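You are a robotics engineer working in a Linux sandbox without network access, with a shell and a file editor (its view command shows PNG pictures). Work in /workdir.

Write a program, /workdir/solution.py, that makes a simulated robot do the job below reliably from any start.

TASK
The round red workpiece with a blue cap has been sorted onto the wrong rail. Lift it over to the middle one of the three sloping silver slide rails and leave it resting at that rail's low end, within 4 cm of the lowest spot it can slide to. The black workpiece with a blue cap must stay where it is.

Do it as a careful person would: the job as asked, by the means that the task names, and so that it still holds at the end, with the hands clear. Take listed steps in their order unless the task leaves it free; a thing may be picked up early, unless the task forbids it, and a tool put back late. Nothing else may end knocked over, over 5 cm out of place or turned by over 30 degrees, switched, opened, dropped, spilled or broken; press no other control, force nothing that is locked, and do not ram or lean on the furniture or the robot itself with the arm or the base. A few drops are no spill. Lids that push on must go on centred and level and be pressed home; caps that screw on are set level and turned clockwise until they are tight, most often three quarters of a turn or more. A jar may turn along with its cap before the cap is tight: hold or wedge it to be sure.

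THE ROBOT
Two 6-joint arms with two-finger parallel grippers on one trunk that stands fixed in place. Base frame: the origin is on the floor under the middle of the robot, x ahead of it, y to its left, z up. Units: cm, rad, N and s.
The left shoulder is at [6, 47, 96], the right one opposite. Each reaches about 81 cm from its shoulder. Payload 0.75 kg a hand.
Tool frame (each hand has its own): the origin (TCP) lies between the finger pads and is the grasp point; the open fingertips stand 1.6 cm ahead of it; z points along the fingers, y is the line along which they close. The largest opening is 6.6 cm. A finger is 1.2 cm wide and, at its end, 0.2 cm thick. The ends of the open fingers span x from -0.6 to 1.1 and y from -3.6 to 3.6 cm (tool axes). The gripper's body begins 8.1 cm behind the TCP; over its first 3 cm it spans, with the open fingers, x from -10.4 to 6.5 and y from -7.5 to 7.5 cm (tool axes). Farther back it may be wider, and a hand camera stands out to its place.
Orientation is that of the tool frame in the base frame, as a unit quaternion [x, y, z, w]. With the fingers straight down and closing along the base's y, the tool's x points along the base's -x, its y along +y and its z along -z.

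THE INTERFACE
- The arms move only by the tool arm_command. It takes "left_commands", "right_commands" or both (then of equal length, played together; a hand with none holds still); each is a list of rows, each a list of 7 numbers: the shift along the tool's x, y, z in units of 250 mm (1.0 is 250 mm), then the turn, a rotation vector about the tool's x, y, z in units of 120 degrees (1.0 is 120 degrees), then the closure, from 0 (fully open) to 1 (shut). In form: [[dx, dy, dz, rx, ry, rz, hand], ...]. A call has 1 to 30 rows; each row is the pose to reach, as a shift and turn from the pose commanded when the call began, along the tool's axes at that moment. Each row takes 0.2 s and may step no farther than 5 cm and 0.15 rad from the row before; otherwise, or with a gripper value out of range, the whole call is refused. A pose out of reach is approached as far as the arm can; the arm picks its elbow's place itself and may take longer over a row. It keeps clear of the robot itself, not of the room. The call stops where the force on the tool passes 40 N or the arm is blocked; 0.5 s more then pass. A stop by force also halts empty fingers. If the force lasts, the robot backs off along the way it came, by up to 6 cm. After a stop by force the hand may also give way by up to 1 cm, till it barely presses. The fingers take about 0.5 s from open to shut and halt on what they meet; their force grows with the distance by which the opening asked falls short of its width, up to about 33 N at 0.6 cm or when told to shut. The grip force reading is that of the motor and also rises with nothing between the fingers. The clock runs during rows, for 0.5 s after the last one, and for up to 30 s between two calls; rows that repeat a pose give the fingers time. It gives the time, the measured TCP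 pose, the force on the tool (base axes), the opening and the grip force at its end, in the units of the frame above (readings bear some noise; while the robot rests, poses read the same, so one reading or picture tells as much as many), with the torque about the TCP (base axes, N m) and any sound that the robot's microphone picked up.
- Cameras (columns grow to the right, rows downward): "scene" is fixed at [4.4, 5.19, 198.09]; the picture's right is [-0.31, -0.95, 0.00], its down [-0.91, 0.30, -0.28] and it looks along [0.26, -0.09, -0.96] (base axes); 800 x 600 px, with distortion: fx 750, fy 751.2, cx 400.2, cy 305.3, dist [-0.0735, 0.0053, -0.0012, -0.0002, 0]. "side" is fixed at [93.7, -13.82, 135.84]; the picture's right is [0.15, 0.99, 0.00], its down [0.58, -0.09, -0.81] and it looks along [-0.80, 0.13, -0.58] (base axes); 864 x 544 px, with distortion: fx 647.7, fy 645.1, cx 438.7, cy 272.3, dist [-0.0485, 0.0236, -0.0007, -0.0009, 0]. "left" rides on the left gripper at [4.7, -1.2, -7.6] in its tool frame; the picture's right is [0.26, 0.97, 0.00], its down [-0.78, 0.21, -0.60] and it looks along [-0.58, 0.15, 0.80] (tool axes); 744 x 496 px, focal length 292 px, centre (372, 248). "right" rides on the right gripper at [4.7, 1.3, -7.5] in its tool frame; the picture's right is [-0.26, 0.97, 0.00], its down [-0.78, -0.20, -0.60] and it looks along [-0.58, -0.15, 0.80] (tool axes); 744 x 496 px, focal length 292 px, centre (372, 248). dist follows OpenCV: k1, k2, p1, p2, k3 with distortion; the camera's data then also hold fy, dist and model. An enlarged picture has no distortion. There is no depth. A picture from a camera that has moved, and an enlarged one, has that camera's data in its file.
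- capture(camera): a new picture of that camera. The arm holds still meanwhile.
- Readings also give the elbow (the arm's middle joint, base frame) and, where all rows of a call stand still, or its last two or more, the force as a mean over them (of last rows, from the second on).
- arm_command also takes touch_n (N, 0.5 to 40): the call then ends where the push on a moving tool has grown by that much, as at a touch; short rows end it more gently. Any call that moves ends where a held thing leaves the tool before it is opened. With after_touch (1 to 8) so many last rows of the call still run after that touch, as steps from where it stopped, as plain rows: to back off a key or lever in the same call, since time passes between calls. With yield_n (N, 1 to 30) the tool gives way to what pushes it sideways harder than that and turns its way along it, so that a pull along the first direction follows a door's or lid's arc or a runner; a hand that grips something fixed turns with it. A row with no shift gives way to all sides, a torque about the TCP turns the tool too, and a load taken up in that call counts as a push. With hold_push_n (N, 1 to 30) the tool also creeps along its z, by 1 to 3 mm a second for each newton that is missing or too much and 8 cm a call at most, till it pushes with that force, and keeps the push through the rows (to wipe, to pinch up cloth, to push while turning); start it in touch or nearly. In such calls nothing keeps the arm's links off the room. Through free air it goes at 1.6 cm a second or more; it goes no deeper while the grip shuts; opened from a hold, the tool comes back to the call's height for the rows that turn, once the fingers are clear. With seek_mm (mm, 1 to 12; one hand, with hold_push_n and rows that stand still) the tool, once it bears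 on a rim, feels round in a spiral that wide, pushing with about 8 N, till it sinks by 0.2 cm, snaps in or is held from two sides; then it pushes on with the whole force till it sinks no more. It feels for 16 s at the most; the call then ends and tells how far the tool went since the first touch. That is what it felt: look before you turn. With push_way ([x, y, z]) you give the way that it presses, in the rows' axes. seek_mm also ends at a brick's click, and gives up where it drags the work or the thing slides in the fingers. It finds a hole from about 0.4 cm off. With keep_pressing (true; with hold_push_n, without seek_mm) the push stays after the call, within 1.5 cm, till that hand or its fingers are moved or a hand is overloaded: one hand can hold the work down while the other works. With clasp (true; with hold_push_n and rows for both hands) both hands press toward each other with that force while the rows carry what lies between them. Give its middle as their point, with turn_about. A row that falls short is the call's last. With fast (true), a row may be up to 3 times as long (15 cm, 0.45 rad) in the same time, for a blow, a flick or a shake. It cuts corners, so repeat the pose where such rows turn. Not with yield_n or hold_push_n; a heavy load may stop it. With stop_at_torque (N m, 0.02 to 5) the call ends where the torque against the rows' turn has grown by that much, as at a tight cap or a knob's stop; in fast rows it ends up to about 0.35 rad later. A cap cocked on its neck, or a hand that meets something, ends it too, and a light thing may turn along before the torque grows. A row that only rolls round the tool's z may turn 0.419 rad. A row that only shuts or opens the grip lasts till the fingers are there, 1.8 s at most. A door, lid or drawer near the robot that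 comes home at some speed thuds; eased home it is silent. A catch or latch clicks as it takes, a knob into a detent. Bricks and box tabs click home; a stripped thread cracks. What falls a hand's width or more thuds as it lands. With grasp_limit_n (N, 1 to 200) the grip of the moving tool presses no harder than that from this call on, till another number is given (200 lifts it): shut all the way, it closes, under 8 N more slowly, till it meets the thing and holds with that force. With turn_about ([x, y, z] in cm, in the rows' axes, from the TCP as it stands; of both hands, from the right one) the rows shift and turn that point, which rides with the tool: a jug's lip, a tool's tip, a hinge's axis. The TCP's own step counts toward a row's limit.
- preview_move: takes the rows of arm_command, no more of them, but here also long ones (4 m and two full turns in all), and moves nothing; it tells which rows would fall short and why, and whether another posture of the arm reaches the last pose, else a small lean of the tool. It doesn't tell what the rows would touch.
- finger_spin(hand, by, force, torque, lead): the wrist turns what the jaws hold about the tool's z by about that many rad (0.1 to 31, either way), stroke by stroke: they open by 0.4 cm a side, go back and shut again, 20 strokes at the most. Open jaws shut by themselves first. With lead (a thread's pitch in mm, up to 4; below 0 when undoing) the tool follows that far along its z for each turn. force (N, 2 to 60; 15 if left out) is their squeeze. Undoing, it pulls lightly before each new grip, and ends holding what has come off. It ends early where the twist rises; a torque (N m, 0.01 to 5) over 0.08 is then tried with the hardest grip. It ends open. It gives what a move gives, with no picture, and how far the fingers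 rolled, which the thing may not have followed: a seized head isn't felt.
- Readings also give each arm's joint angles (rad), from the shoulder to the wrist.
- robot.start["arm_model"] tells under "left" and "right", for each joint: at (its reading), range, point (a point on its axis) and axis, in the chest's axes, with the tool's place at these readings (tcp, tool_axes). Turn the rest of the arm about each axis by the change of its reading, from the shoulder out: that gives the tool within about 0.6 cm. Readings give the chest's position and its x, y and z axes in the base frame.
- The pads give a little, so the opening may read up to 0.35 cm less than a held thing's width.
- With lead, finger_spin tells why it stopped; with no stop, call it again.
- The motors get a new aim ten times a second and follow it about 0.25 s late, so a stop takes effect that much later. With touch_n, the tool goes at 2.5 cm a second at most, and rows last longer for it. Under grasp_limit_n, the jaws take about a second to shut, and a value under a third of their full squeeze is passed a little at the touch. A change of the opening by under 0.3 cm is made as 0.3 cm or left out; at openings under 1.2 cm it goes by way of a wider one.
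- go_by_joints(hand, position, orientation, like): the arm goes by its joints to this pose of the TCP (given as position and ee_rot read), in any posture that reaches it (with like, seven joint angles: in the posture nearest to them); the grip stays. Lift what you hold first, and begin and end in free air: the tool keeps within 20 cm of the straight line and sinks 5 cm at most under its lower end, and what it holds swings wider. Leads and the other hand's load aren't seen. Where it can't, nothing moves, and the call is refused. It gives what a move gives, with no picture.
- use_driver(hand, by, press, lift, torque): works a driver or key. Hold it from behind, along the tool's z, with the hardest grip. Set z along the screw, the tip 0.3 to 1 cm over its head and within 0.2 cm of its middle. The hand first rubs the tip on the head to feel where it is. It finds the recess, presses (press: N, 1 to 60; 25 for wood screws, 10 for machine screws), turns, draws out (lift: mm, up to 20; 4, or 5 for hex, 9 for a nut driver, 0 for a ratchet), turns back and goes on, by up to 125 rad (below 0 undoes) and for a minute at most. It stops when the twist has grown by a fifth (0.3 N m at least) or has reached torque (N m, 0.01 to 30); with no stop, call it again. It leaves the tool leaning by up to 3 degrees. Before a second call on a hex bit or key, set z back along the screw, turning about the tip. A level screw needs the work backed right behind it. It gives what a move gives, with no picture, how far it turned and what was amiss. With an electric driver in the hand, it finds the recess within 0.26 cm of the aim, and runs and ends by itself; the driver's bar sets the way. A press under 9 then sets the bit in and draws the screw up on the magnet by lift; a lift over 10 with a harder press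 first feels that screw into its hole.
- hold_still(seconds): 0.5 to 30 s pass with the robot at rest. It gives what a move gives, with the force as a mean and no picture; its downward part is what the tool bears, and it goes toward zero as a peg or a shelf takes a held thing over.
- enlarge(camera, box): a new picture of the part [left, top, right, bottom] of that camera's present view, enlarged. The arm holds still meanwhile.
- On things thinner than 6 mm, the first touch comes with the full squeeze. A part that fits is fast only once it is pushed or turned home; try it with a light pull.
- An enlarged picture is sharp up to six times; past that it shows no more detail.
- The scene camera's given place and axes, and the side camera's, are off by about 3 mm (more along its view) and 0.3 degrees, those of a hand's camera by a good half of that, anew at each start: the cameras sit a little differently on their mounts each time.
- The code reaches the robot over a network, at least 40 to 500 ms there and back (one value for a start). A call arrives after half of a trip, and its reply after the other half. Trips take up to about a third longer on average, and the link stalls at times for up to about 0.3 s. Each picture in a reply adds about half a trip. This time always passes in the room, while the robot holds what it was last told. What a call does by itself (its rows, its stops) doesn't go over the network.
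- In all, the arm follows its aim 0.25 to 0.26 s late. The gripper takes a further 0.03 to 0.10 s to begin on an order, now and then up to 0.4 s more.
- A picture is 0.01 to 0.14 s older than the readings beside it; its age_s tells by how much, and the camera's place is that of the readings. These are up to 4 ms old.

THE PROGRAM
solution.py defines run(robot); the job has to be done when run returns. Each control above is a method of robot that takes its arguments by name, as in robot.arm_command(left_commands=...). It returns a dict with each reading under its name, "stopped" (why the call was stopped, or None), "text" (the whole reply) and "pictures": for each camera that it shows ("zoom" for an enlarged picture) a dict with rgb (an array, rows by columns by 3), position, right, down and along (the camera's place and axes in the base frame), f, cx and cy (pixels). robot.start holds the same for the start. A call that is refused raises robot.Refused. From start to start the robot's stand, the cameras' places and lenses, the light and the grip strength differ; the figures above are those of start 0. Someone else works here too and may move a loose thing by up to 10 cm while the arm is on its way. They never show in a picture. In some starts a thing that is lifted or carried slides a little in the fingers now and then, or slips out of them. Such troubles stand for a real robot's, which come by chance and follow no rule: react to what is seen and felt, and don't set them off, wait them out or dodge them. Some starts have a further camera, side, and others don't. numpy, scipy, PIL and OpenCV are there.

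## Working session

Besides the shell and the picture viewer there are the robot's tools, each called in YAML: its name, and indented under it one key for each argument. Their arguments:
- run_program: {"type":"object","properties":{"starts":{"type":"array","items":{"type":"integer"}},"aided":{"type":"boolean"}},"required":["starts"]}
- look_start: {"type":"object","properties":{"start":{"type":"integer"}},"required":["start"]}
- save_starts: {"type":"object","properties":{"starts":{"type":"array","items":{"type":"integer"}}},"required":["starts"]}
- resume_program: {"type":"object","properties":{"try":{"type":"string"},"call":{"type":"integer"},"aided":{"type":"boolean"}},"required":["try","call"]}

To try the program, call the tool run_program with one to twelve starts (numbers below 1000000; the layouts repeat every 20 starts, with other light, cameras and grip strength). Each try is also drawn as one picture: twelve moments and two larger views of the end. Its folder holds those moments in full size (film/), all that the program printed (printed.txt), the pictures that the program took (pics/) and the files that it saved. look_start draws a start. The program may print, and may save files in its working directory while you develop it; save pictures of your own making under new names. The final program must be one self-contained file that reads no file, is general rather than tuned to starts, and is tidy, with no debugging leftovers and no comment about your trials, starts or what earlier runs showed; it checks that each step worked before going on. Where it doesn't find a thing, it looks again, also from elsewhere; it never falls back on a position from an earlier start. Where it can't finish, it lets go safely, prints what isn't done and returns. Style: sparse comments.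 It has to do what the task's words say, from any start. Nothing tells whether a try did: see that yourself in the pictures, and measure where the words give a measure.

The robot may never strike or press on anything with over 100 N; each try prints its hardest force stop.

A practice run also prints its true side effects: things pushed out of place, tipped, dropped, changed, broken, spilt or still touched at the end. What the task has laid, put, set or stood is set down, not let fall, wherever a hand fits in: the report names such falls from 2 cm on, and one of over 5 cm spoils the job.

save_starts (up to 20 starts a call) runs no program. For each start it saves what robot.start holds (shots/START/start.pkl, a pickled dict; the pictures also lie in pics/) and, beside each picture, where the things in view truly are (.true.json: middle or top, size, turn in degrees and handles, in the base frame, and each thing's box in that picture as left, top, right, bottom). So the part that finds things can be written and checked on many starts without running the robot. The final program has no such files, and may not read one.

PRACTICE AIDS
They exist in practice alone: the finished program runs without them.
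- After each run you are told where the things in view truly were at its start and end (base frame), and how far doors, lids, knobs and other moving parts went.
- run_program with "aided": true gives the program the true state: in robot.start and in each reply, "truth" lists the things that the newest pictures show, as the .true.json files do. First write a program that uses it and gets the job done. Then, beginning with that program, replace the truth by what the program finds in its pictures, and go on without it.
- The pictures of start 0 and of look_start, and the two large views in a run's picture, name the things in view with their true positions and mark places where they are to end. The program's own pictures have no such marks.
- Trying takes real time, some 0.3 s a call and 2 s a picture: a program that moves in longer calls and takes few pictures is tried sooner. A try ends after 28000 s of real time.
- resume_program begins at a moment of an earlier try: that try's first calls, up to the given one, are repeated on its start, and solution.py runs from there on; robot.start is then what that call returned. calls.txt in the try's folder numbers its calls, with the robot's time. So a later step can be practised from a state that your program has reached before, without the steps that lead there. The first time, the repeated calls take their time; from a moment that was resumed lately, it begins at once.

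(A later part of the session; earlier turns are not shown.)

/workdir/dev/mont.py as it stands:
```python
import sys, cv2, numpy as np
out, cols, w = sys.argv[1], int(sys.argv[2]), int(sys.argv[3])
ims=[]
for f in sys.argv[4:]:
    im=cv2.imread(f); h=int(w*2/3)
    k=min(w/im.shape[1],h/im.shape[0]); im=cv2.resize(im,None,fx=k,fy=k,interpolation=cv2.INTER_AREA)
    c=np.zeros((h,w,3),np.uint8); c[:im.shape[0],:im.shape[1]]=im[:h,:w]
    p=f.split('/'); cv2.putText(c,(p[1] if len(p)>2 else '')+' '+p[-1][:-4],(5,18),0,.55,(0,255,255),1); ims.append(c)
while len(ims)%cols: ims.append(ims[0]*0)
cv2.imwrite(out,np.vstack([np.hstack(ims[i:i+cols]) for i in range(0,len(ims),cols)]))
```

```bash
cd /workdir; ls runs; ls runs/* | head -60; ls shots/0 shots/0/pics; nproc; free -g
```

```text
002_start2
003_start0
003_start1
003_start5
005_start2
006_start0
006_start1
006_start10
006_start3
006_start4
006_start5
006_start6
006_start7
006_start8
006_start9
007_start1
007_start3
runs/002_start2:
calls.txt
film
film.png
log.pkl
pics
printed.txt
solution.py

runs/003_start0:
calls.txt
film
film.png
log.pkl
pics
printed.txt
solution.py

runs/003_start1:
calls.txt
film
film.png
log.pkl
pics
printed.txt
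solution.py

runs/003_start5:
calls.txt
film
film.png
log.pkl
pics
printed.txt
solution.py

runs/005_start2:
calls.txt
film
film.png
log.pkl
out.txt
pics
printed.txt
solution.py

runs/006_start0:
calls.txt
film
film.png
log.pkl
out.txt
pics
printed.txt
solution.py

runs/006_start1:
calls.txt
film
film.png
shots/0:
pics
start.pkl

shots/0/pics:
000_left.json
000_left.png
000_left.true.json
000_right.json
000_right.png
000_right.true.json
000_scene.json
000_scene.png
000_scene.true.json
000_side.json
000_side.png
000_side.true.json
2
               total        used        free      shared  buff/cache   available
Mem:               3           0           3           0           0           3
Swap:              0           0           0
```

View /workdir/start0/pics/000_scene.png

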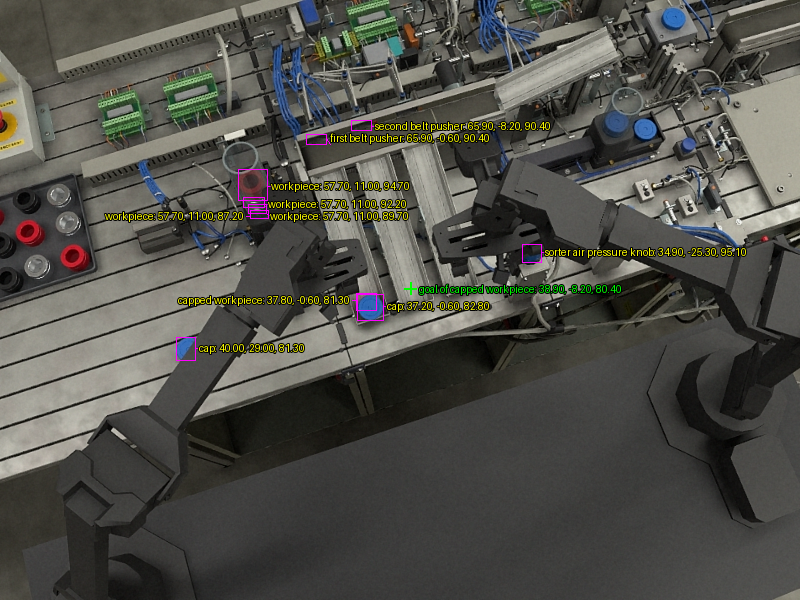

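View /workdir/start0/pics/000_side.png

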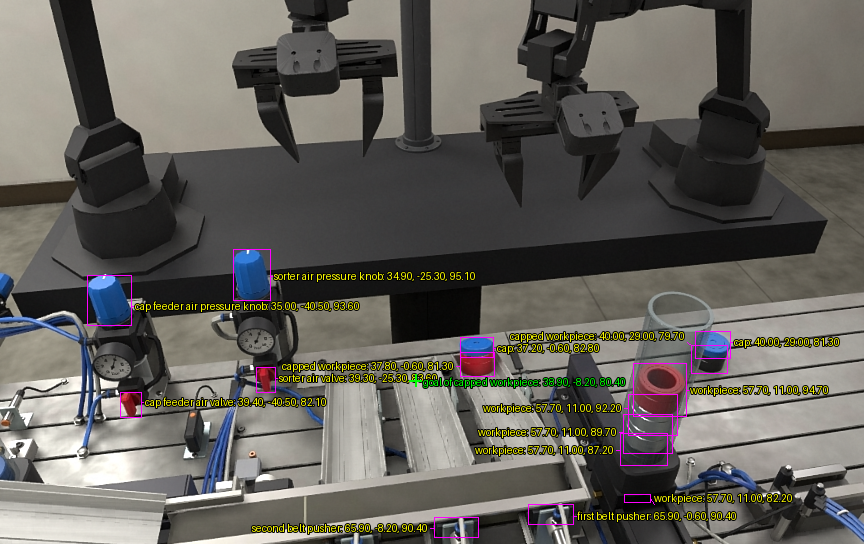

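```bash
cd /workdir; cat runs/006_start0/out.txt; cat runs/006_start0/printed.txt; ls runs/006_start0/pics | head -50
```

```text
rails scene 1.25 [35.3  -8.25 81.08]
  look share 0.84 ends 49 change [ 1.52 -0.95 -1.56] [-2.82 -1.63  2.14] tool [ 1.94 -0.69 27.07] [ 4.14  0.6  -2.58]
  look share 0.88 ends 52 change [-0.46  0.41 -0.05] [ 0.65 -0.13  0.71] tool [ 2.67  0.04 15.21] [-1.02 -0.06 -0.66]
  cap [ 2.27  7.69 -0.44] [-0.  0.  1.] 1.0
  look share 0.92 ends 53 change [0.19 0.11 0.13] [ 0.19  0.08 -0.06] tool [2.44 7.72 9.8 ] [ 0.11 -0.55  0.19]
  cap [ 2.33  7.57 -0.43] [ 0. -0.  1.] 0.8
pick 10 [-0.09  0.15 -0.2 ] None [-8.9, -22.0, -1.7] [ 2. 20. 10.  5.  4.  4.]
  look share 0.90 ends 48 change [-0.12  0.15  0.04] [0.13 0.04 0.23] tool [2.78 7.53 5.62] [-0.03  0.11 -0.14]
  cap [ 2.24  7.6  -0.23] [-0.  0.  1.] 0.9036697247706422
pick 5.8 [ 0.34 -0.07 -0.18] None [-0.3, 1.3, 4.4] [ 1.48 20.   10.    5.    4.89  4.  ]
  look share 0.90 ends 45 change [-0.09  0.11  0.01] [0.2  0.03 0.11] tool [2.25 6.98 3.54] [-1.36  0.33 -0.14]
  cap [ 2.27  7.61 -0.25] [-0. -0.  1.] 0.9376083188908145
pick 4.2 [-0.22 -0.63 -0.66] None [1.6, 4.4, 5.2] [ 1.48 20.    7.61  3.71  4.89  2.96]
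  look share 0.89 ends 40 change [ 0.02  0.   -0.02] [ 0.01  0.01 -0.04] tool [2.26 7.56 3.92] [-0.28 -0.05  0.14]
  cap [ 23.56  33.25 -12.95] [ 0.36 -0.    0.93] None
  cap [ 2.27  7.6  -0.26] [-0.  0.  1.] 0.9788053949903661
pick 4.2 [-0.21 -0.04 -0.28] None [-0.1, -2.2, -7.6] [ 1.36 20.    8.02  3.71  4.89  3.09]
  look share 0.91 ends 43 change [ 0.02 -0.02 -0.  ] [-0.04 -0.01 -0.03] tool [2.35 7.62 4.23] [0.   0.54 0.14]
  cap [106.98  96.68 -65.48] [0.36 0.   0.93] None
  cap [ 37.42  46.97 -24.11] [0.36 0.   0.93] None
  cap [ 2.25  7.6  -0.24] [0. 0. 1.] 0.9429928741092637
pick 4.2 [-0.11  0.02  0.03] None [-2.2, -3.0, -9.1] [ 1.13 20.    8.02  3.71  4.34  3.09]
  look share 0.94 ends 39 change [-0.02  0.03 -0.02] [ 0.09 -0.1   0.09] tool [2.68 7.48 3.36] [-0.13 -0.17 -0.07]
  cap [ 2.25  7.61 -0.23] [-0.  0.  1.] 0.9444444444444444
pick 3.2 [ 0.22 -0.13  0.16] None [-3.8, -4.6, 5.1] [ 1.13 21.44  8.02  2.8   4.99  3.47]
  look share 0.91 ends 38 change [-0.02 -0.01 -0.  ] [0.03 0.02 0.03] tool [2.58 7.54 3.24] [ 0.06 -0.2  -0.14]
  cap [104.22  94.43 -60.72] [0.36 0.   0.93] None
  cap [ 2.26  7.62 -0.24] [-0.  0.  1.] 0.9273570324574961
pick 3.2 [ 0.11 -0.07  0.04] None [-1.8, -2.9, 4.3] [ 1.13 21.44  8.02  2.8   4.99  3.47]
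grip 3.9 33.9 [-7.3, -17.2, 2.5]
  look share 0.90 ends 38 change [0.02 0.   0.  ] [-0.03 -0.01 -0.03] tool [2.41 7.62 3.2 ] [ 0.09 -0.08 -0.11]
  held [ 0.09 -0.07  3.47] [ 0.02 -0.01 -1.  ] 0.8 at [ 2.32  7.56 -0.27] [-0.02 -0.01  1.  ] 3.9 1.0
  look share 0.91 ends 48 change [ 0.08 -0.08  0.02] [-0.23  0.08 -0.14] tool [2.92 7.71 5.47] [ 0.36 -0.05  0.26]
  held [ 0.06 -0.03  3.43] [ 0.03 -0.02 -1.  ] 0.88 at [2.85 7.69 2.04] [-0.03 -0.02  1.  ] 3.9 1.0
place [2.83, np.float64(7.558222525032527), 2.05] [ 0.02  0.14 -0.01] None [-0.2, -2.7, -9.9]
  look share 0.67 ends 23 change [ 0.03  0.01 -0.2 ] [-0.21  0.09  0.34] tool [3.06 0.3  6.05] [ 0.7  -0.48 -0.59]
  held [ 0.1  -0.07  3.45] [ 0.03 -0.01 -1.  ] 0.91 at [2.98 0.28 2.61] [-0.04 -0.02  1.  ] 3.9 1.0
place [2.83, 0, 2.05] [0.15 0.28 0.56] None [10.5, 18.1, -4.3]
  look share 0.75 ends 34 change [-0.11  0.02  0.11] [-0.14  0.23  0.15] tool [ 2.71 -0.27  5.17] [-0.71  0.12  0.18]
  held [ 0.07 -0.07  3.44] [ 0.03 -0.01 -1.  ] 0.94 at [ 2.63 -0.38  1.73] [-0.03  0.    1.  ] 3.9 1.0
place [2.83, 0, 2.05] [-0.2  -0.38 -0.32] None [-4.0, -4.4, 1.2]
  look share 0.64 ends 19 change [ 0.09 -0.02 -0.12] [ 0.21 -0.28 -0.13] tool [3.07 0.3  5.71] [ 0.14  0.39 -0.25]
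  held [ 0.04 -0.04  3.4 ] [ 0.03 -0.01 -1.  ] 0.91 at [3.01 0.27 2.31] [-0.02 -0.01  1.  ] 3.9 1.0
place [2.83, 0, 2.05] [0.18 0.27 0.26] None [-0.1, -1.1, -10.0]
  look share 0.69 ends 25 change [ 0.01 -0.01 -0.03] [-0.07 -0.06  0.  ] tool [3.16 0.15 5.66] [ 0.33 -0.5  -0.07]
  held [ 0.07 -0.05  3.48] [ 0.03 -0.01 -1.  ] 0.88 at [3.12 0.11 2.18] [-0.04 -0.02  1.  ] 3.9 1.0
place [2.83, 0, 2.05] [0.29 0.11 0.13] None [10.9, 17.6, -4.2]
  look share 0.69 ends 26 change [-0.11  0.1   0.04] [0.08 0.1  0.05] tool [ 2.83 -0.04  4.02] [-0.04 -0.24  0.18]
  held [ 0.09 -0.06  3.5 ] [ 0.03 -0.01 -1.  ] 0.88 at [ 2.75 -0.1   0.51] [-0.04 -0.01  1.  ] 3.9 1.0
place [2.83, 0, 0.8] [-0.08 -0.1  -0.29] None [1.4, 4.3, 6.5]
  look share 0.62 ends 23 change [ 0.02 -0.02 -0.  ] [-0.04  0.07 -0.02] tool [ 2.81 -0.07  4.22] [-0.47  0.3   0.07]
  held [ 0.02 -0.05  3.45] [ 0.03 -0.01 -1.  ] 0.91 at [ 2.77 -0.15  0.78] [-0.02 -0.    1.  ] 3.9 1.0
place [2.83, 0, 0.8] [-0.06 -0.15 -0.02] None [-2.8, -3.6, -10.7]
  look share 0.67 ends 24 change [-0.06  0.   -0.01] [ 0.1  -0.06  0.03] tool [ 3.04 -0.1   3.36] [-0.28  0.23 -0.25]
  held [ 0.12 -0.05  3.42] [ 0.01 -0.01 -1.  ] 0.83 at [ 2.91 -0.17 -0.06] [-0.01 -0.01  1.  ] 3.9 0.9808695652173913
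place [2.83, 0, -0.1] [ 0.08 -0.17  0.04] None [-4.0, -3.8, 4.4]
  look share 0.88 ends 47 change [ 0.44 -0.69  0.14] [-0.61 -0.2  -1.16] tool [ 2.01  0.77 23.97] [0.25 0.07 1.15]
  look share 0.90 ends 50 change [-0.36  0.31 -0.07] [ 0.32 -0.07  0.63] tool [ 2.74  0.07 15.18] [ 0.16 -0.08 -0.12]
  cap [ 35.16 -61.94  -6.46] [ 0.36 -0.    0.93] None
  cap [ 2.31 -0.   -0.54] [-0. -0.  1.] None
None
None
000_left.json
000_left.png
000_right.json
000_right.png
000_scene.json
000_scene.png
000_side.json
000_side.png
003_scene.json
003_scene.png
007_right.json
007_right.png
009_right.json
009_right.png
012_right.json
012_right.png
014_right.json
014_right.png
016_right.json
016_right.png
019_right.json
019_right.png
021_right.json
021_right.png
023_right.json
023_right.png
025_right.json
025_right.png
028_right.json
028_right.png
030_right.json
030_right.png
032_right.json
032_right.png
034_right.json
034_right.png
037_right.json
037_right.png
039_right.json
039_right.png
041_right.json
041_right.png
043_right.json
043_right.png
046_right.json
046_right.png
051_right.json
051_right.png
053_right.json
053_right.png
```

```bash
cd /workdir; cat runs/006_start3/out.txt | grep -v look; python3 - <<'E'
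import pickle
log=pickle.load(open('runs/006_start0/log.pkl','rb'))
for n,kw,r in log[:3]+log[-3:]:
    print(n, {k:(v if k not in('pictures','text','arm_model','truth') else type(v)) for k,v in r.items()})
print(log[5][2]['text'])
print(log[0][2]['arm_model']['right'])
print([ (n, list(r.get('pictures',{}).keys())) for n,kw,r in log[:12]])
E
```

```text
rails scene 1.29 [36.82 -7.75 78.6 ]
  cap [ 2.29  7.7  -0.43] [-0.  0.  1.] 1.0
  cap [ 2.31  7.57 -0.4 ] [ 0. -0.  1.] 1.0
pick 10 [0.01 0.72 0.24] None [-8.1, -21.1, -1.7] [ 2. 20. 10.  5.  4.  4.]
  cap [ 2.42  7.6  -0.24] [0. 0. 1.] 0.9914040114613181
pick 5.8 [-0.11  0.21 -0.12] None [0.1, 3.4, 5.6] [ 2.44 20.   12.21  5.    4.89  4.  ]
  cap [ 68.44  77.63 -48.67] [-0.  0.  1.] None
  cap [ 2.58  7.6  -0.26] [-0. -0.  1.] 0.9843400447427293
pick 4.2 [ 0.04 -0.09  0.06] None [1.2, 4.5, 5.4] [ 2.44 20.   12.21  5.    4.89  4.  ]
  cap [ 72.72  81.46 -49.17] [0. 0. 1.] None
  cap [ 2.63  7.61 -0.24] [-0.  0.  1.] 0.9727148703956344
pick 3.2 [-0.02 -0.16 -0.  ] None [-1.7, -1.0, 5.1] [ 2.44 20.   12.21  5.    4.89  4.  ]
  cap [ 67.5   76.04 -46.73] [-0.  0.  1.] None
  cap [ 2.58  7.61 -0.25] [-0.  0.  1.] 1.0
pick 3.2 [0.15 0.41 0.2 ] None [-12.1, -20.5, 0.3] [ 2.44 20.    9.1   3.7   4.89  4.  ]
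  cap [ 69.08  77.89 -45.99] [-0.  0.  1.] None
  cap [ 2.67  7.61 -0.26] [-0.  0.  1.] 0.9836888331242158
pick 3.2 [-0.15 -0.18 -0.19] None [10.8, 24.1, -4.0] [ 2.44 19.79  6.89  3.09  3.62  3.4 ]
  cap [ 71.67  80.37 -49.35] [0. 0. 1.] None
  cap [ 2.6   7.62 -0.25] [-0.  0.  1.] 0.9626623376623377
pick 3.2 [0.09 0.01 0.23] None [-11.6, -21.3, 1.0] [ 2.44 19.79  7.35  2.49  3.75  3.16]
grip 3.91 19.5 [-5.3, -9.7, 2.0]
  held [ 0.25 -0.03  3.74] [ 0.02 -0.01 -1.  ] 0.9 at [ 2.68  7.64 -0.28] [-0.02 -0.01  1.  ] 3.91 1.0
  held [ 0.36 -0.02  3.84] [-0.02 -0.01 -1.  ] 0.91 at [2.6  7.44 1.37] [ 0.02 -0.    1.  ] 3.91 1.0
place [2.83, np.float64(7.644627180502935), 2.05] [-0.23 -0.21 -0.68] None [0.6, -2.4, -10.4]
  held [ 1.74 -0.01  4.62] [-0.5  -0.01 -0.86] 0.93 at [1.36 7.73 1.2 ] [ 0.51 -0.01  0.86] 3.86 1.0
place [2.83, np.float64(7.644627180502935), 2.05] [-1.47  0.09 -0.85] None [0.5, -2.3, -9.8]
  held [1.76 0.01 4.49] [-0.52 -0.01 -0.85] 0.88 at [2.7  7.63 2.13] [ 0.53 -0.01  0.85] 3.86 0.9996209249431387
place [2.83, np.float64(7.644627180502935), 2.05] [-0.13 -0.01  0.08] None [-2.3, -1.4, -10.2]
  held [ 1.91 -0.07  4.58] [-0.52 -0.   -0.85] 0.88 at [2.82 0.19 2.43] [ 0.52 -0.02  0.85] 3.86 0.9996203492786636
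place [2.83, 0, 2.05] [-0.01  0.19  0.38] None [10.3, 19.0, -3.5]
  held [ 1.83 -0.04  4.56] [-0.53 -0.   -0.85] 0.89 at [ 2.78 -0.16  1.9 ] [ 0.52 -0.    0.85] 3.86 0.9973494888299886
place [2.83, 0, 2.05] [-0.05 -0.16 -0.15] None [-10.1, -13.4, 0.5]
  held [1.81 0.07 4.56] [-0.53 -0.01 -0.85] 0.93 at [3.46 0.46 1.03] [ 0.52 -0.01  0.85] 3.86 1.0
place [2.83, 0, 0.8] [0.63 0.46 0.23] None [-10.8, -14.1, 1.9]
  held [ 1.87 -0.05  4.51] [-0.53 -0.01 -0.85] 0.87 at [3.05 0.08 1.06] [ 0.53 -0.01  0.85] 3.86 1.0
place [2.83, 0, 0.8] [0.22 0.08 0.26] None [12.7, 18.4, -4.2]
  held [ 1.89 -0.04  4.59] [-0.53 -0.01 -0.85] 0.89 at [ 2.89 -0.03  0.9 ] [ 0.53 -0.01  0.85] 3.86 1.0
place [2.83, 0, 0.8] [ 0.06 -0.03  0.1 ] None [-7.5, -11.8, 0.4]
  held [ 2.03 -0.16  4.31] [-0.57  0.04 -0.82] 0.92 at [2.93 0.21 0.77] [0.57 0.03 0.82] 3.86 1.0
place [2.83, 0, -0.1] [0.1  0.21 0.87] None [-11.4, -13.6, 8.3]
  held [ 2.07 -0.08  3.85] [-0.6   0.02 -0.8 ] 0.93 at [3.04 0.34 0.83] [0.59 0.02 0.81] 3.89 1.0
place [2.83, 0, -0.1] [0.21 0.34 0.93] None [-14.4, -16.1, 13.3]
  held [1.94 0.08 3.03] [-0.39 -0.05 -0.92] 0.51 at [2.35 0.17 0.02] [ 0.4  -0.05  0.92] 3.93 0.3552352691818567
place [2.83, 0, -0.1] [-0.48  0.17  0.12] None [-2.6, 3.1, 9.8]
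  held [1.34 0.09 3.06] [-0.23 -0.05 -0.97] 0.4 at [ 3.17 -0.03 -0.01] [ 0.24 -0.04  0.97] 3.91 0.5145287030474841
place [2.83, 0, -0.1] [ 0.34 -0.03  0.09] None [2.6, 10.8, -2.0]
  cap [ 2.31 -0.12 -0.59] [ 0. -0.  1.] None
None
start {'stopped': None, 'text': <class 'str'>, 'time': 0.0, 'left_position': [34.81, 6.77, 102.58], 'left_ee_rot': [0.001, 1.0, 0.005, -0.003], 'left_force': [0.9, 0.2, 0.5], 'left_wrist_torque': [0.02, -0.02, 0.03], 'left_gripper_width': 6.59, 'left_finger_force': 0.0, 'left_joint angles': [0.949, 0.513, 0.0, 0.944, 0.0, 1.696, 0.948], 'left_elbow': [17.59, 30.8, 119.21], 'right_position': [31.67, -15.88, 107.64], 'right_ee_rot': [0.0, 1.0, -0.004, -0.004], 'right_force': [0.2, 0.0, 0.0], 'right_wrist_torque': [0.01, 0.0, -0.01], 'right_gripper_width': 6.59, 'right_finger_force': 0.1, 'right_joint angles': [0.881, 0.162, 0.0, 1.309, 0.0, 1.682, 0.88], 'right_elbow': [12.8, -38.71, 124.6], 'chest position': [-0.02, -0.02, 95.99], 'chest axes': [[1.0, -0.0002, 0.0], [0.0002, 1.0, 0.0], [0.0, 0.0, 1.0]], 'truth': <class 'list'>, 'pictures': <class 'dict'>, 'arm_model': <class 'dict'>}
arm_command {'stopped': None, 'text': <class 'str'>, 'time': 1.2, 'left_position': [34.79, 6.76, 107.87], 'left_ee_rot': [0.001, 1.0, 0.005, -0.004], 'left_force': [-15.2, 20.3, -11.0], 'left_wrist_torque': [-0.15, -0.21, 0.04], 'left_gripper_width': 6.59, 'left_finger_force': 0.0, 'left_joint angles': [0.949, 0.583, 0.0, 0.644, 0.002, 1.929, 0.948], 'left_elbow': [18.5, 29.5, 117.82], 'right_position': [31.68, -15.88, 107.65], 'right_ee_rot': [-0.001, 1.0, -0.005, -0.004], 'right_force': [-0.9, -1.3, -0.5], 'right_wrist_torque': [-0.02, 0.1, 0.02], 'right_gripper_width': 6.59, 'right_finger_force': 0.0, 'right_joint angles': [0.881, 0.162, 0.0, 1.309, 0.0, 1.682, 0.88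], 'right_elbow': [12.8, -38.71, 124.6], "left joints allow a turn about the tool's z of": [4.014, -2.094], 'chest position': [-0.02, -0.02, 95.99], 'chest axes': [[1.0, 0.0, 0.0], [0.0, 1.0, 0.0], [0.0, 0.0, 1.0]], 'truth': <class 'list'>, 'pictures': <class 'dict'>}
arm_command {'stopped': None, 'text': <class 'str'>, 'time': 2.1, 'left_position': [34.78, 6.74, 107.91], 'left_ee_rot': [0.001, 1.0, 0.005, -0.005], 'left_force': [-16.3, 22.2, -12.9], 'left_wrist_torque': [-0.27, -0.29, 0.09], 'left_gripper_width': 6.59, 'left_finger_force': 0.1, 'left_joint angles': [0.949, 0.586, 0.0, 0.637, 0.002, 1.934, 0.948], 'left_elbow': [18.59, 29.49, 117.71], 'right_position': [31.66, -15.89, 107.82], 'right_ee_rot': [-0.001, 1.0, -0.005, -0.004], 'right_force': [-7.9, -8.8, -10.9], 'right_wrist_torque': [0.26, -0.3, -0.01], 'right_gripper_width': 6.59, 'right_finger_force': 0.1, 'right_joint angles': [0.881, 0.162, 0.0, 1.302, 0.0, 1.689, 0.88], 'right_elbow': [12.8, -38.71, 124.6], "right joints allow a turn about the tool's z of": [2.094, -3.84], 'chest position': [-0.02, -0.02, 95.99], 'chest axes': [[1.0, 0.0, 0.0], [0.0, 1.0, 0.0], [0.0, 0.0, 1.0]], 'truth': <class 'list'>, 'pictures': <class 'dict'>}
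capture {'stopped': None, 'text': <class 'str'>, 'taken': '', 'truth': <class 'list'>, 'pictures': <class 'dict'>}
arm_command {'stopped': None, 'text': <class 'str'>, 'time': 45.4, 'left_position': [26.01, 26.1, 110.8], 'left_ee_rot': [-0.001, 1.0, -0.005, 0.005], 'left_force': [1.8, -2.1, 1.4], 'left_wrist_torque': [0.0, -0.01, 0.03], 'left_gripper_width': 6.59, 'left_finger_force': 0.0, 'left_joint angles': [0.806, -0.23, 0.0, 1.66, 0.002, 1.698, 0.808], 'left_elbow': [5.31, 47.83, 126.62], 'right_position': [33.52, -8.04, 94.98], 'right_ee_rot': [-0.025, 0.98, -0.021, 0.198], 'right_force': [1.3, 4.9, 7.0], 'right_wrist_torque': [-0.26, 0.19, -0.12], 'right_gripper_width': 6.59, 'right_finger_force': 0.0, 'right_joint angles': [1.107, 0.34, 0.0, 1.532, -0.407, 1.147, 1.204], 'right_elbow': [13.02, -33.0, 122.31], "right joints allow a turn about the tool's z of": [1.745, -4.189], 'chest position': [-0.02, -0.02, 95.99], 'chest axes': [[1.0, 0.0, 0.0], [0.0, 1.0, 0.0], [0.0, 0.0, 1.0]], 'truth': <class 'list'>, 'pictures': <class 'dict'>}
capture {'stopped': None, 'text': <class 'str'>, 'taken': '', 'truth': <class 'list'>, 'pictures': <class 'dict'>}
time: 9.5
left_position: [26.09, 25.85, 110.65]
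left_ee_rot: [0.0, 1.0, -0.003, 0.003]
left_force: [7.7, -10.8, 4.6]
left_wrist_torque: [-0.01, 0.08, 0.03]
left_gripper_width: 6.59
left_finger_force: 0.0
left_joint angles: [0.81, -0.22, 0.0, 1.656, 0.002, 1.698, 0.808]
left_elbow: [5.5, 47.5, 126.59]
right_position: [28.65, -8.55, 105.91]
right_ee_rot: [-0.003, 0.982, 0.013, 0.191]
right_force: [2.7, 2.1, 7.4]
right_wrist_torque: [-0.29, 0.23, -0.12]
right_gripper_width: 6.59
right_finger_force: 0.0
right_joint angles: [1.19, 0.168, 0.0, 1.41, -0.349, 1.401, 1.215]
right_elbow: [10.0, -36.9, 124.59]
right joints allow a turn about the tool's z of: [1.745, -4.189]
chest position: [-0.02, -0.02, 95.99]
chest axes: [[1.0, 0.0, 0.0], [0.0, 1.0, 0.0], [0.0, 0.0, 1.0]]
{'at': [0.88139, 0.16249, 0.0, 1.30935, 0.0, 1.68215, 0.87965], 'range': [[-3.05433, 3.05433], [-1.81514, 1.22173], [0.0, 0.0], [0.03491, 3.10669], [-3.05433, 3.05433], [-1.8326, 2.19911], [-3.05433, 3.05433]], 'point': [[6.0, -47.0, -4.81], [6.0, -47.0, 0.0], [6.0, -47.0, 0.0], [12.82, -38.72, 28.64], [25.48, -23.36, 30.62], [31.81, -15.68, 31.61], [31.73, -15.78, 21.13]], 'axis': [[0.0, 0.0, 1.0], [-0.7717, 0.636, 0.0], [0.0, 0.0, 0.0], [-0.7717, 0.636, 0.0], [0.6329, 0.7679, 0.0988], [-0.7717, 0.636, 0.0], [-0.0079, -0.0095, -0.9999]], 'slides': [False, False, False, False, False, False, False], 'tcp': [31.66, -15.87, 11.63], 'tool_axes': [[-1.0, -0.001, 0.0071], [-0.0011, 1.0, -0.0095], [-0.0071, -0.0095, -0.9999]]}
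[('start', ['scene', 'right', 'left', 'side']), ('arm_command', []), ('arm_command', []), ('capture', ['scene']), ('arm_command', []), ('arm_command', []), ('capture', ['right']), ('arm_command', []), ('capture', ['right']), ('arm_command', []), ('capture', ['right']), ('arm_command', [])]
```

```bash
cd /workdir; cat runs/006_start3/printed.txt; grep -n "look\|grip\|held" runs/006_start3/out.txt | head -24; ls runs/006_start3/pics/*right.png; cat runs/006_start3/calls.txt | cut -c1-150 | sed -n 20,45p
```

```text
None
2:  look share 0.84 ends 50 change [-1.04 -0.69  1.36] [-0.65  1.26 -0.18] tool [ 3.26 -0.11 23.85] [ 1.93 -2.27 -0.52]
3:  look share 0.91 ends 54 change [ 0.28  0.01 -0.04] [ 0.22  0.02 -0.25] tool [ 1.86  0.31 15.  ] [-0.32  0.03  0.1 ]
5:  look share 0.94 ends 53 change [ 0.04 -0.1  -0.05] [ 0.22 -0.02  0.07] tool [ 2.52  8.29 10.24] [-0.02 -0.54  0.29]
8:  look share 0.70 ends 13 change [-0.04  0.1  -0.03] [ 0.12 -0.02 -0.12] tool [2.5  7.8  5.68] [-0.19  0.18  0.19]
11:  look share 0.85 ends 33 change [-0.1  -0.01 -0.02] [ 0.06 -0.13  0.01] tool [2.81 7.51 4.26] [-0.18  0.44 -0.07]
15:  look share 0.81 ends 26 change [-0.03 -0.01 -0.02] [ 0.03 -0.05 -0.  ] tool [2.82 7.45 3.2 ] [-0.16 -0.1   0.15]
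19:  look share 0.80 ends 24 change [ 0.05 -0.03 -0.01] [0.19 0.02 0.03] tool [2.93 8.02 3.4 ] [ 0.33  0.11 -0.58]
23:  look share 0.81 ends 26 change [-0.08  0.03  0.01] [-0.17  0.01 -0.07] tool [2.72 7.43 3.01] [ 0.21 -0.13  0.48]
27:  look share 0.82 ends 26 change [0.06 0.   0.01] [ 0.06 -0.    0.06] tool [2.89 7.62 3.43] [ 0.04  0.1  -0.26]
31:grip 3.91 19.5 [-5.3, -9.7, 2.0]
32:  look share 0.77 ends 27 change [ 0.01 -0.02 -0.03] [ 0.04 -0.01  0.02] tool [2.93 7.67 3.46] [ 0.05  0.   -0.63]
33:  held [ 0.25 -0.03  3.74] [ 0.02 -0.01 -1.  ] 0.9 at [ 2.68  7.64 -0.28] [-0.02 -0.01  1.  ] 3.91 1.0
34:  look share 0.80 ends 34 change [0.02 0.   0.02] [-0.17  0.06 -0.03] tool [2.96 7.49 5.21] [-0.43  0.06  0.33]
35:  held [ 0.36 -0.02  3.84] [-0.02 -0.01 -1.  ] 0.91 at [2.6  7.44 1.37] [ 0.02 -0.    1.  ] 3.91 1.0
37:  look share 0.75 ends 26 change [0.03 0.02 0.03] [-0.02  0.04  0.03] tool [3.12 7.77 5.81] [-0.14  0.24  0.49]
38:  held [ 1.74 -0.01  4.62] [-0.5  -0.01 -0.86] 0.93 at [1.36 7.73 1.2 ] [ 0.51 -0.01  0.86] 3.86 1.0
40:  look share 0.64 ends 5 change [-0.    0.01 -0.01] [ 0.09 -0.09  0.07] tool [4.48 7.6  6.61] [ 0.23  0.23 -0.25]
41:  held [1.76 0.01 4.49] [-0.52 -0.01 -0.85] 0.88 at [2.7  7.63 2.13] [ 0.53 -0.01  0.85] 3.86 0.9996209249431387
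43:  look share 0.61 ends 2 change [0.02 0.03 0.  ] [-0.37 -0.2  -0.16] tool [4.72 0.19 7.02] [ 0.66 -0.02 -0.44]
44:  held [ 1.91 -0.07  4.58] [-0.52 -0.   -0.85] 0.88 at [2.82 0.19 2.43] [ 0.52 -0.02  0.85] 3.86 0.9996203492786636
46:  look share 0.61 ends 3 change [0.03 0.02 0.01] [ 0.04  0.08 -0.04] tool [ 4.6  -0.11  6.46] [-0.11 -0.1   0.07]
47:  held [ 1.83 -0.04  4.56] [-0.53 -0.   -0.85] 0.89 at [ 2.78 -0.16  1.9 ] [ 0.52 -0.    0.85] 3.86 0.9973494888299886
49:  look share 0.58 ends 1 change [-0.02  0.02  0.  ] [ 0.03 -0.09  0.01] tool [5.24 0.37 5.6 ] [ 0.18 -0.37 -0.11]
50:  held [1.81 0.07 4.56] [-0.53 -0.01 -0.85] 0.93 at [3.46 0.46 1.03] [ 0.52 -0.01  0.85] 3.86 1.0
runs/006_start3/pics/000_right.png
runs/006_start3/pics/007_right.png
runs/006_start3/pics/009_right.png
runs/006_start3/pics/012_right.png
runs/006_start3/pics/014_right.png
runs/006_start3/pics/016_right.png
runs/006_start3/pics/019_right.png
runs/006_start3/pics/021_right.png
runs/006_start3/pics/023_right.png
runs/006_start3/pics/025_right.png
runs/006_start3/pics/028_right.png
runs/006_start3/pics/030_right.png
runs/006_start3/pics/032_right.png
runs/006_start3/pics/035_right.png
runs/006_start3/pics/037_right.png
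runs/006_start3/pics/039_right.png
runs/006_start3/pics/041_right.png
runs/006_start3/pics/044_right.png
runs/006_start3/pics/046_right.png
runs/006_start3/pics/048_right.png
runs/006_start3/pics/051_right.png
runs/006_start3/pics/053_right.png
runs/006_start3/pics/055_right.png
runs/006_start3/pics/060_right.png
runs/006_start3/pics/063_right.png
20 22.0 s capture
21 23.3 s arm_command
22 23.5 s capture
23 25.3 s arm_command
24 25.5 s capture
25 27.2 s arm_command
26 27.4 s capture
27 28.9 s arm_command
28 29.1 s capture
29 30.4 s arm_command
30 30.6 s capture
31 32.3 s arm_command
32 32.4 s capture
33 33.7 s arm_command
34 33.9 s capture
35 35.3 s arm_command
36 35.5 s capture
37 36.9 s arm_command
38 37.1 s capture
39 38.4 s arm_command
40 38.6 s capture
41 40.3 s arm_command
42 40.5 s capture
43 41.9 s arm_command
44 42.1 s capture
45 43.9 s arm_command
```

```bash
cd /workdir; P=runs/006_start3/pics; python3 dev/mont.py dev/m.jpg 3 560 $P/021_right.png $P/028_right.png $P/030_right.png $P/032_right.png $P/039_right.png $P/048_right.png $P/051_right.png $P/053_right.png $P/055_right.png; python3 - <<'E'
import pickle, numpy as np
np.set_printoptions(precision=2,suppress=True)
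log=pickle.load(open('/workdir/runs/006_start3/log.pkl','rb'))
for i,(n,kw,r) in enumerate(log):
    if i<20: continue
    t=[x for x in r.get('truth',[]) if 'cap' in x.get('name','') and 'feeder' not in x.get('name','')]
    if i==20: print(t)
    print(i,n, r.get('time'), r.get('right_position'), r.get('right_gripper_width'), r.get('right_finger_force'), [ (x.get('middle') or x.get('top'), x.get('tilt')) for x in t][:2], r.get('sound'))
E
```

```text
[{'name': 'capped workpiece', 'centre': [37.8, -0.6, 81.3], 'size': [4.0, 4.0, 2.5], 'yaw': -90.0, 'tilt': 21, 'foot_top_z': [79.4, 83.2]}, {'name': 'cap', 'centre': [37.2, -0.6, 82.8], 'size': [4.0, 4.0, 1.3], 'yaw': -90.0, 'tilt': 21, 'foot_top_z': [81.5, 84.1]}, {'name': 'cap', 'centre': [40.0, 29.0, 81.3], 'size': [4.0, 4.0, 1.3], 'yaw': -90.0, 'tilt': 0, 'foot_top_z': [80.7, 82.0]}, {'name': 'capped workpiece', 'centre': [40.0, 29.0, 79.7], 'size': [4.0, 4.0, 2.5], 'yaw': -90.0, 'tilt': 0, 'foot_top_z': [78.5, 81.0]}]
20 capture None None None None [(None, 21), (None, 21)] None
21 arm_command 23.3 [37.18, -0.85, 83.66] 6.6 0.0 [(None, 21), (None, 21)] None
22 capture None None None None [(None, 21), (None, 21)] None
23 arm_command 25.3 [37.22, -0.82, 83.68] 3.91 19.5 [(None, 21), (None, 21)] None
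24 capture None None None None [(None, 21), (None, 21)] None
25 arm_command 27.2 [36.68, -0.99, 85.34] 3.91 19.4 [(None, 21), (None, 21)] None
26 capture None None None None [(None, 13), (None, 13)] None
27 arm_command 28.9 [36.64, -0.69, 86.0] 3.86 20.5 [(None, 11), (None, 11)] None
28 capture None None None None [(None, 11), (None, 11)] None
29 arm_command 30.4 [37.63, -0.87, 87.22] 3.86 20.2 [(None, 10), (None, 10)] None
30 capture None None None None [(None, 10), (None, 10)] None
31 arm_command 32.3 [37.67, -8.22, 87.68] 3.86 19.3 [(None, 10), (None, 10)] None
32 capture None None None None [(None, 10), (None, 10)] None
33 arm_command 33.7 [37.77, -8.51, 87.13] 3.86 19.7 [(None, 10), (None, 10)] None
34 capture None None None None [(None, 10), (None, 10)] None
35 arm_command 35.3 [38.64, -8.02, 86.54] 3.86 20.0 [(None, 10), (None, 10)] None
36 capture None None None None [(None, 10), (None, 10)] None
37 arm_command 36.9 [38.38, -8.33, 86.43] 3.86 20.0 [(None, 10), (None, 10)] None
38 capture None None None None [(None, 10), (None, 10)] None
39 arm_command 38.4 [38.27, -8.43, 86.28] 3.86 19.4 [(None, 10), (None, 10)] None
40 capture None None None None [(None, 11), (None, 11)] None
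41 arm_command 40.3 [38.58, -8.08, 85.95] 3.86 19.6 [(None, 13), (None, 13)] None
42 capture None None None None [(None, 13), (None, 13)] None
43 arm_command 41.9 [38.78, -8.01, 85.59] 3.89 19.8 [(None, 15), (None, 15)] None
44 capture None None None None [(None, 15), (None, 15)] None
45 arm_command 43.9 [38.67, -8.32, 83.79] 3.93 20.2 [(None, 21), (None, 21)] None
46 capture None None None None [(None, 21), (None, 21)] None
47 arm_command 45.6 [38.87, -8.53, 83.87] 3.91 20.2 [(None, 21), (None, 21)] None
48 capture None None None None [(None, 21), (None, 21)] None
49 arm_command 48.5 [38.91, -8.55, 83.89] 6.6 0.0 [(None, 21), (None, 21)] None
50 arm_command 49.8 [36.35, -9.13, 90.65] 6.6 0.1 [(None, 21), (None, 21)] None
51 arm_command 51.5 [29.59, -7.74, 103.28] 6.6 0.1 [(None, 21), (None, 21)] None
52 capture None None None None [(None, 21), (None, 21)] None
53 arm_command 53.9 [32.92, -7.94, 94.52] 6.6 0.0 [(None, 21), (None, 21)] None
54 capture None None None None [(None, 21), (None, 21)] None
```

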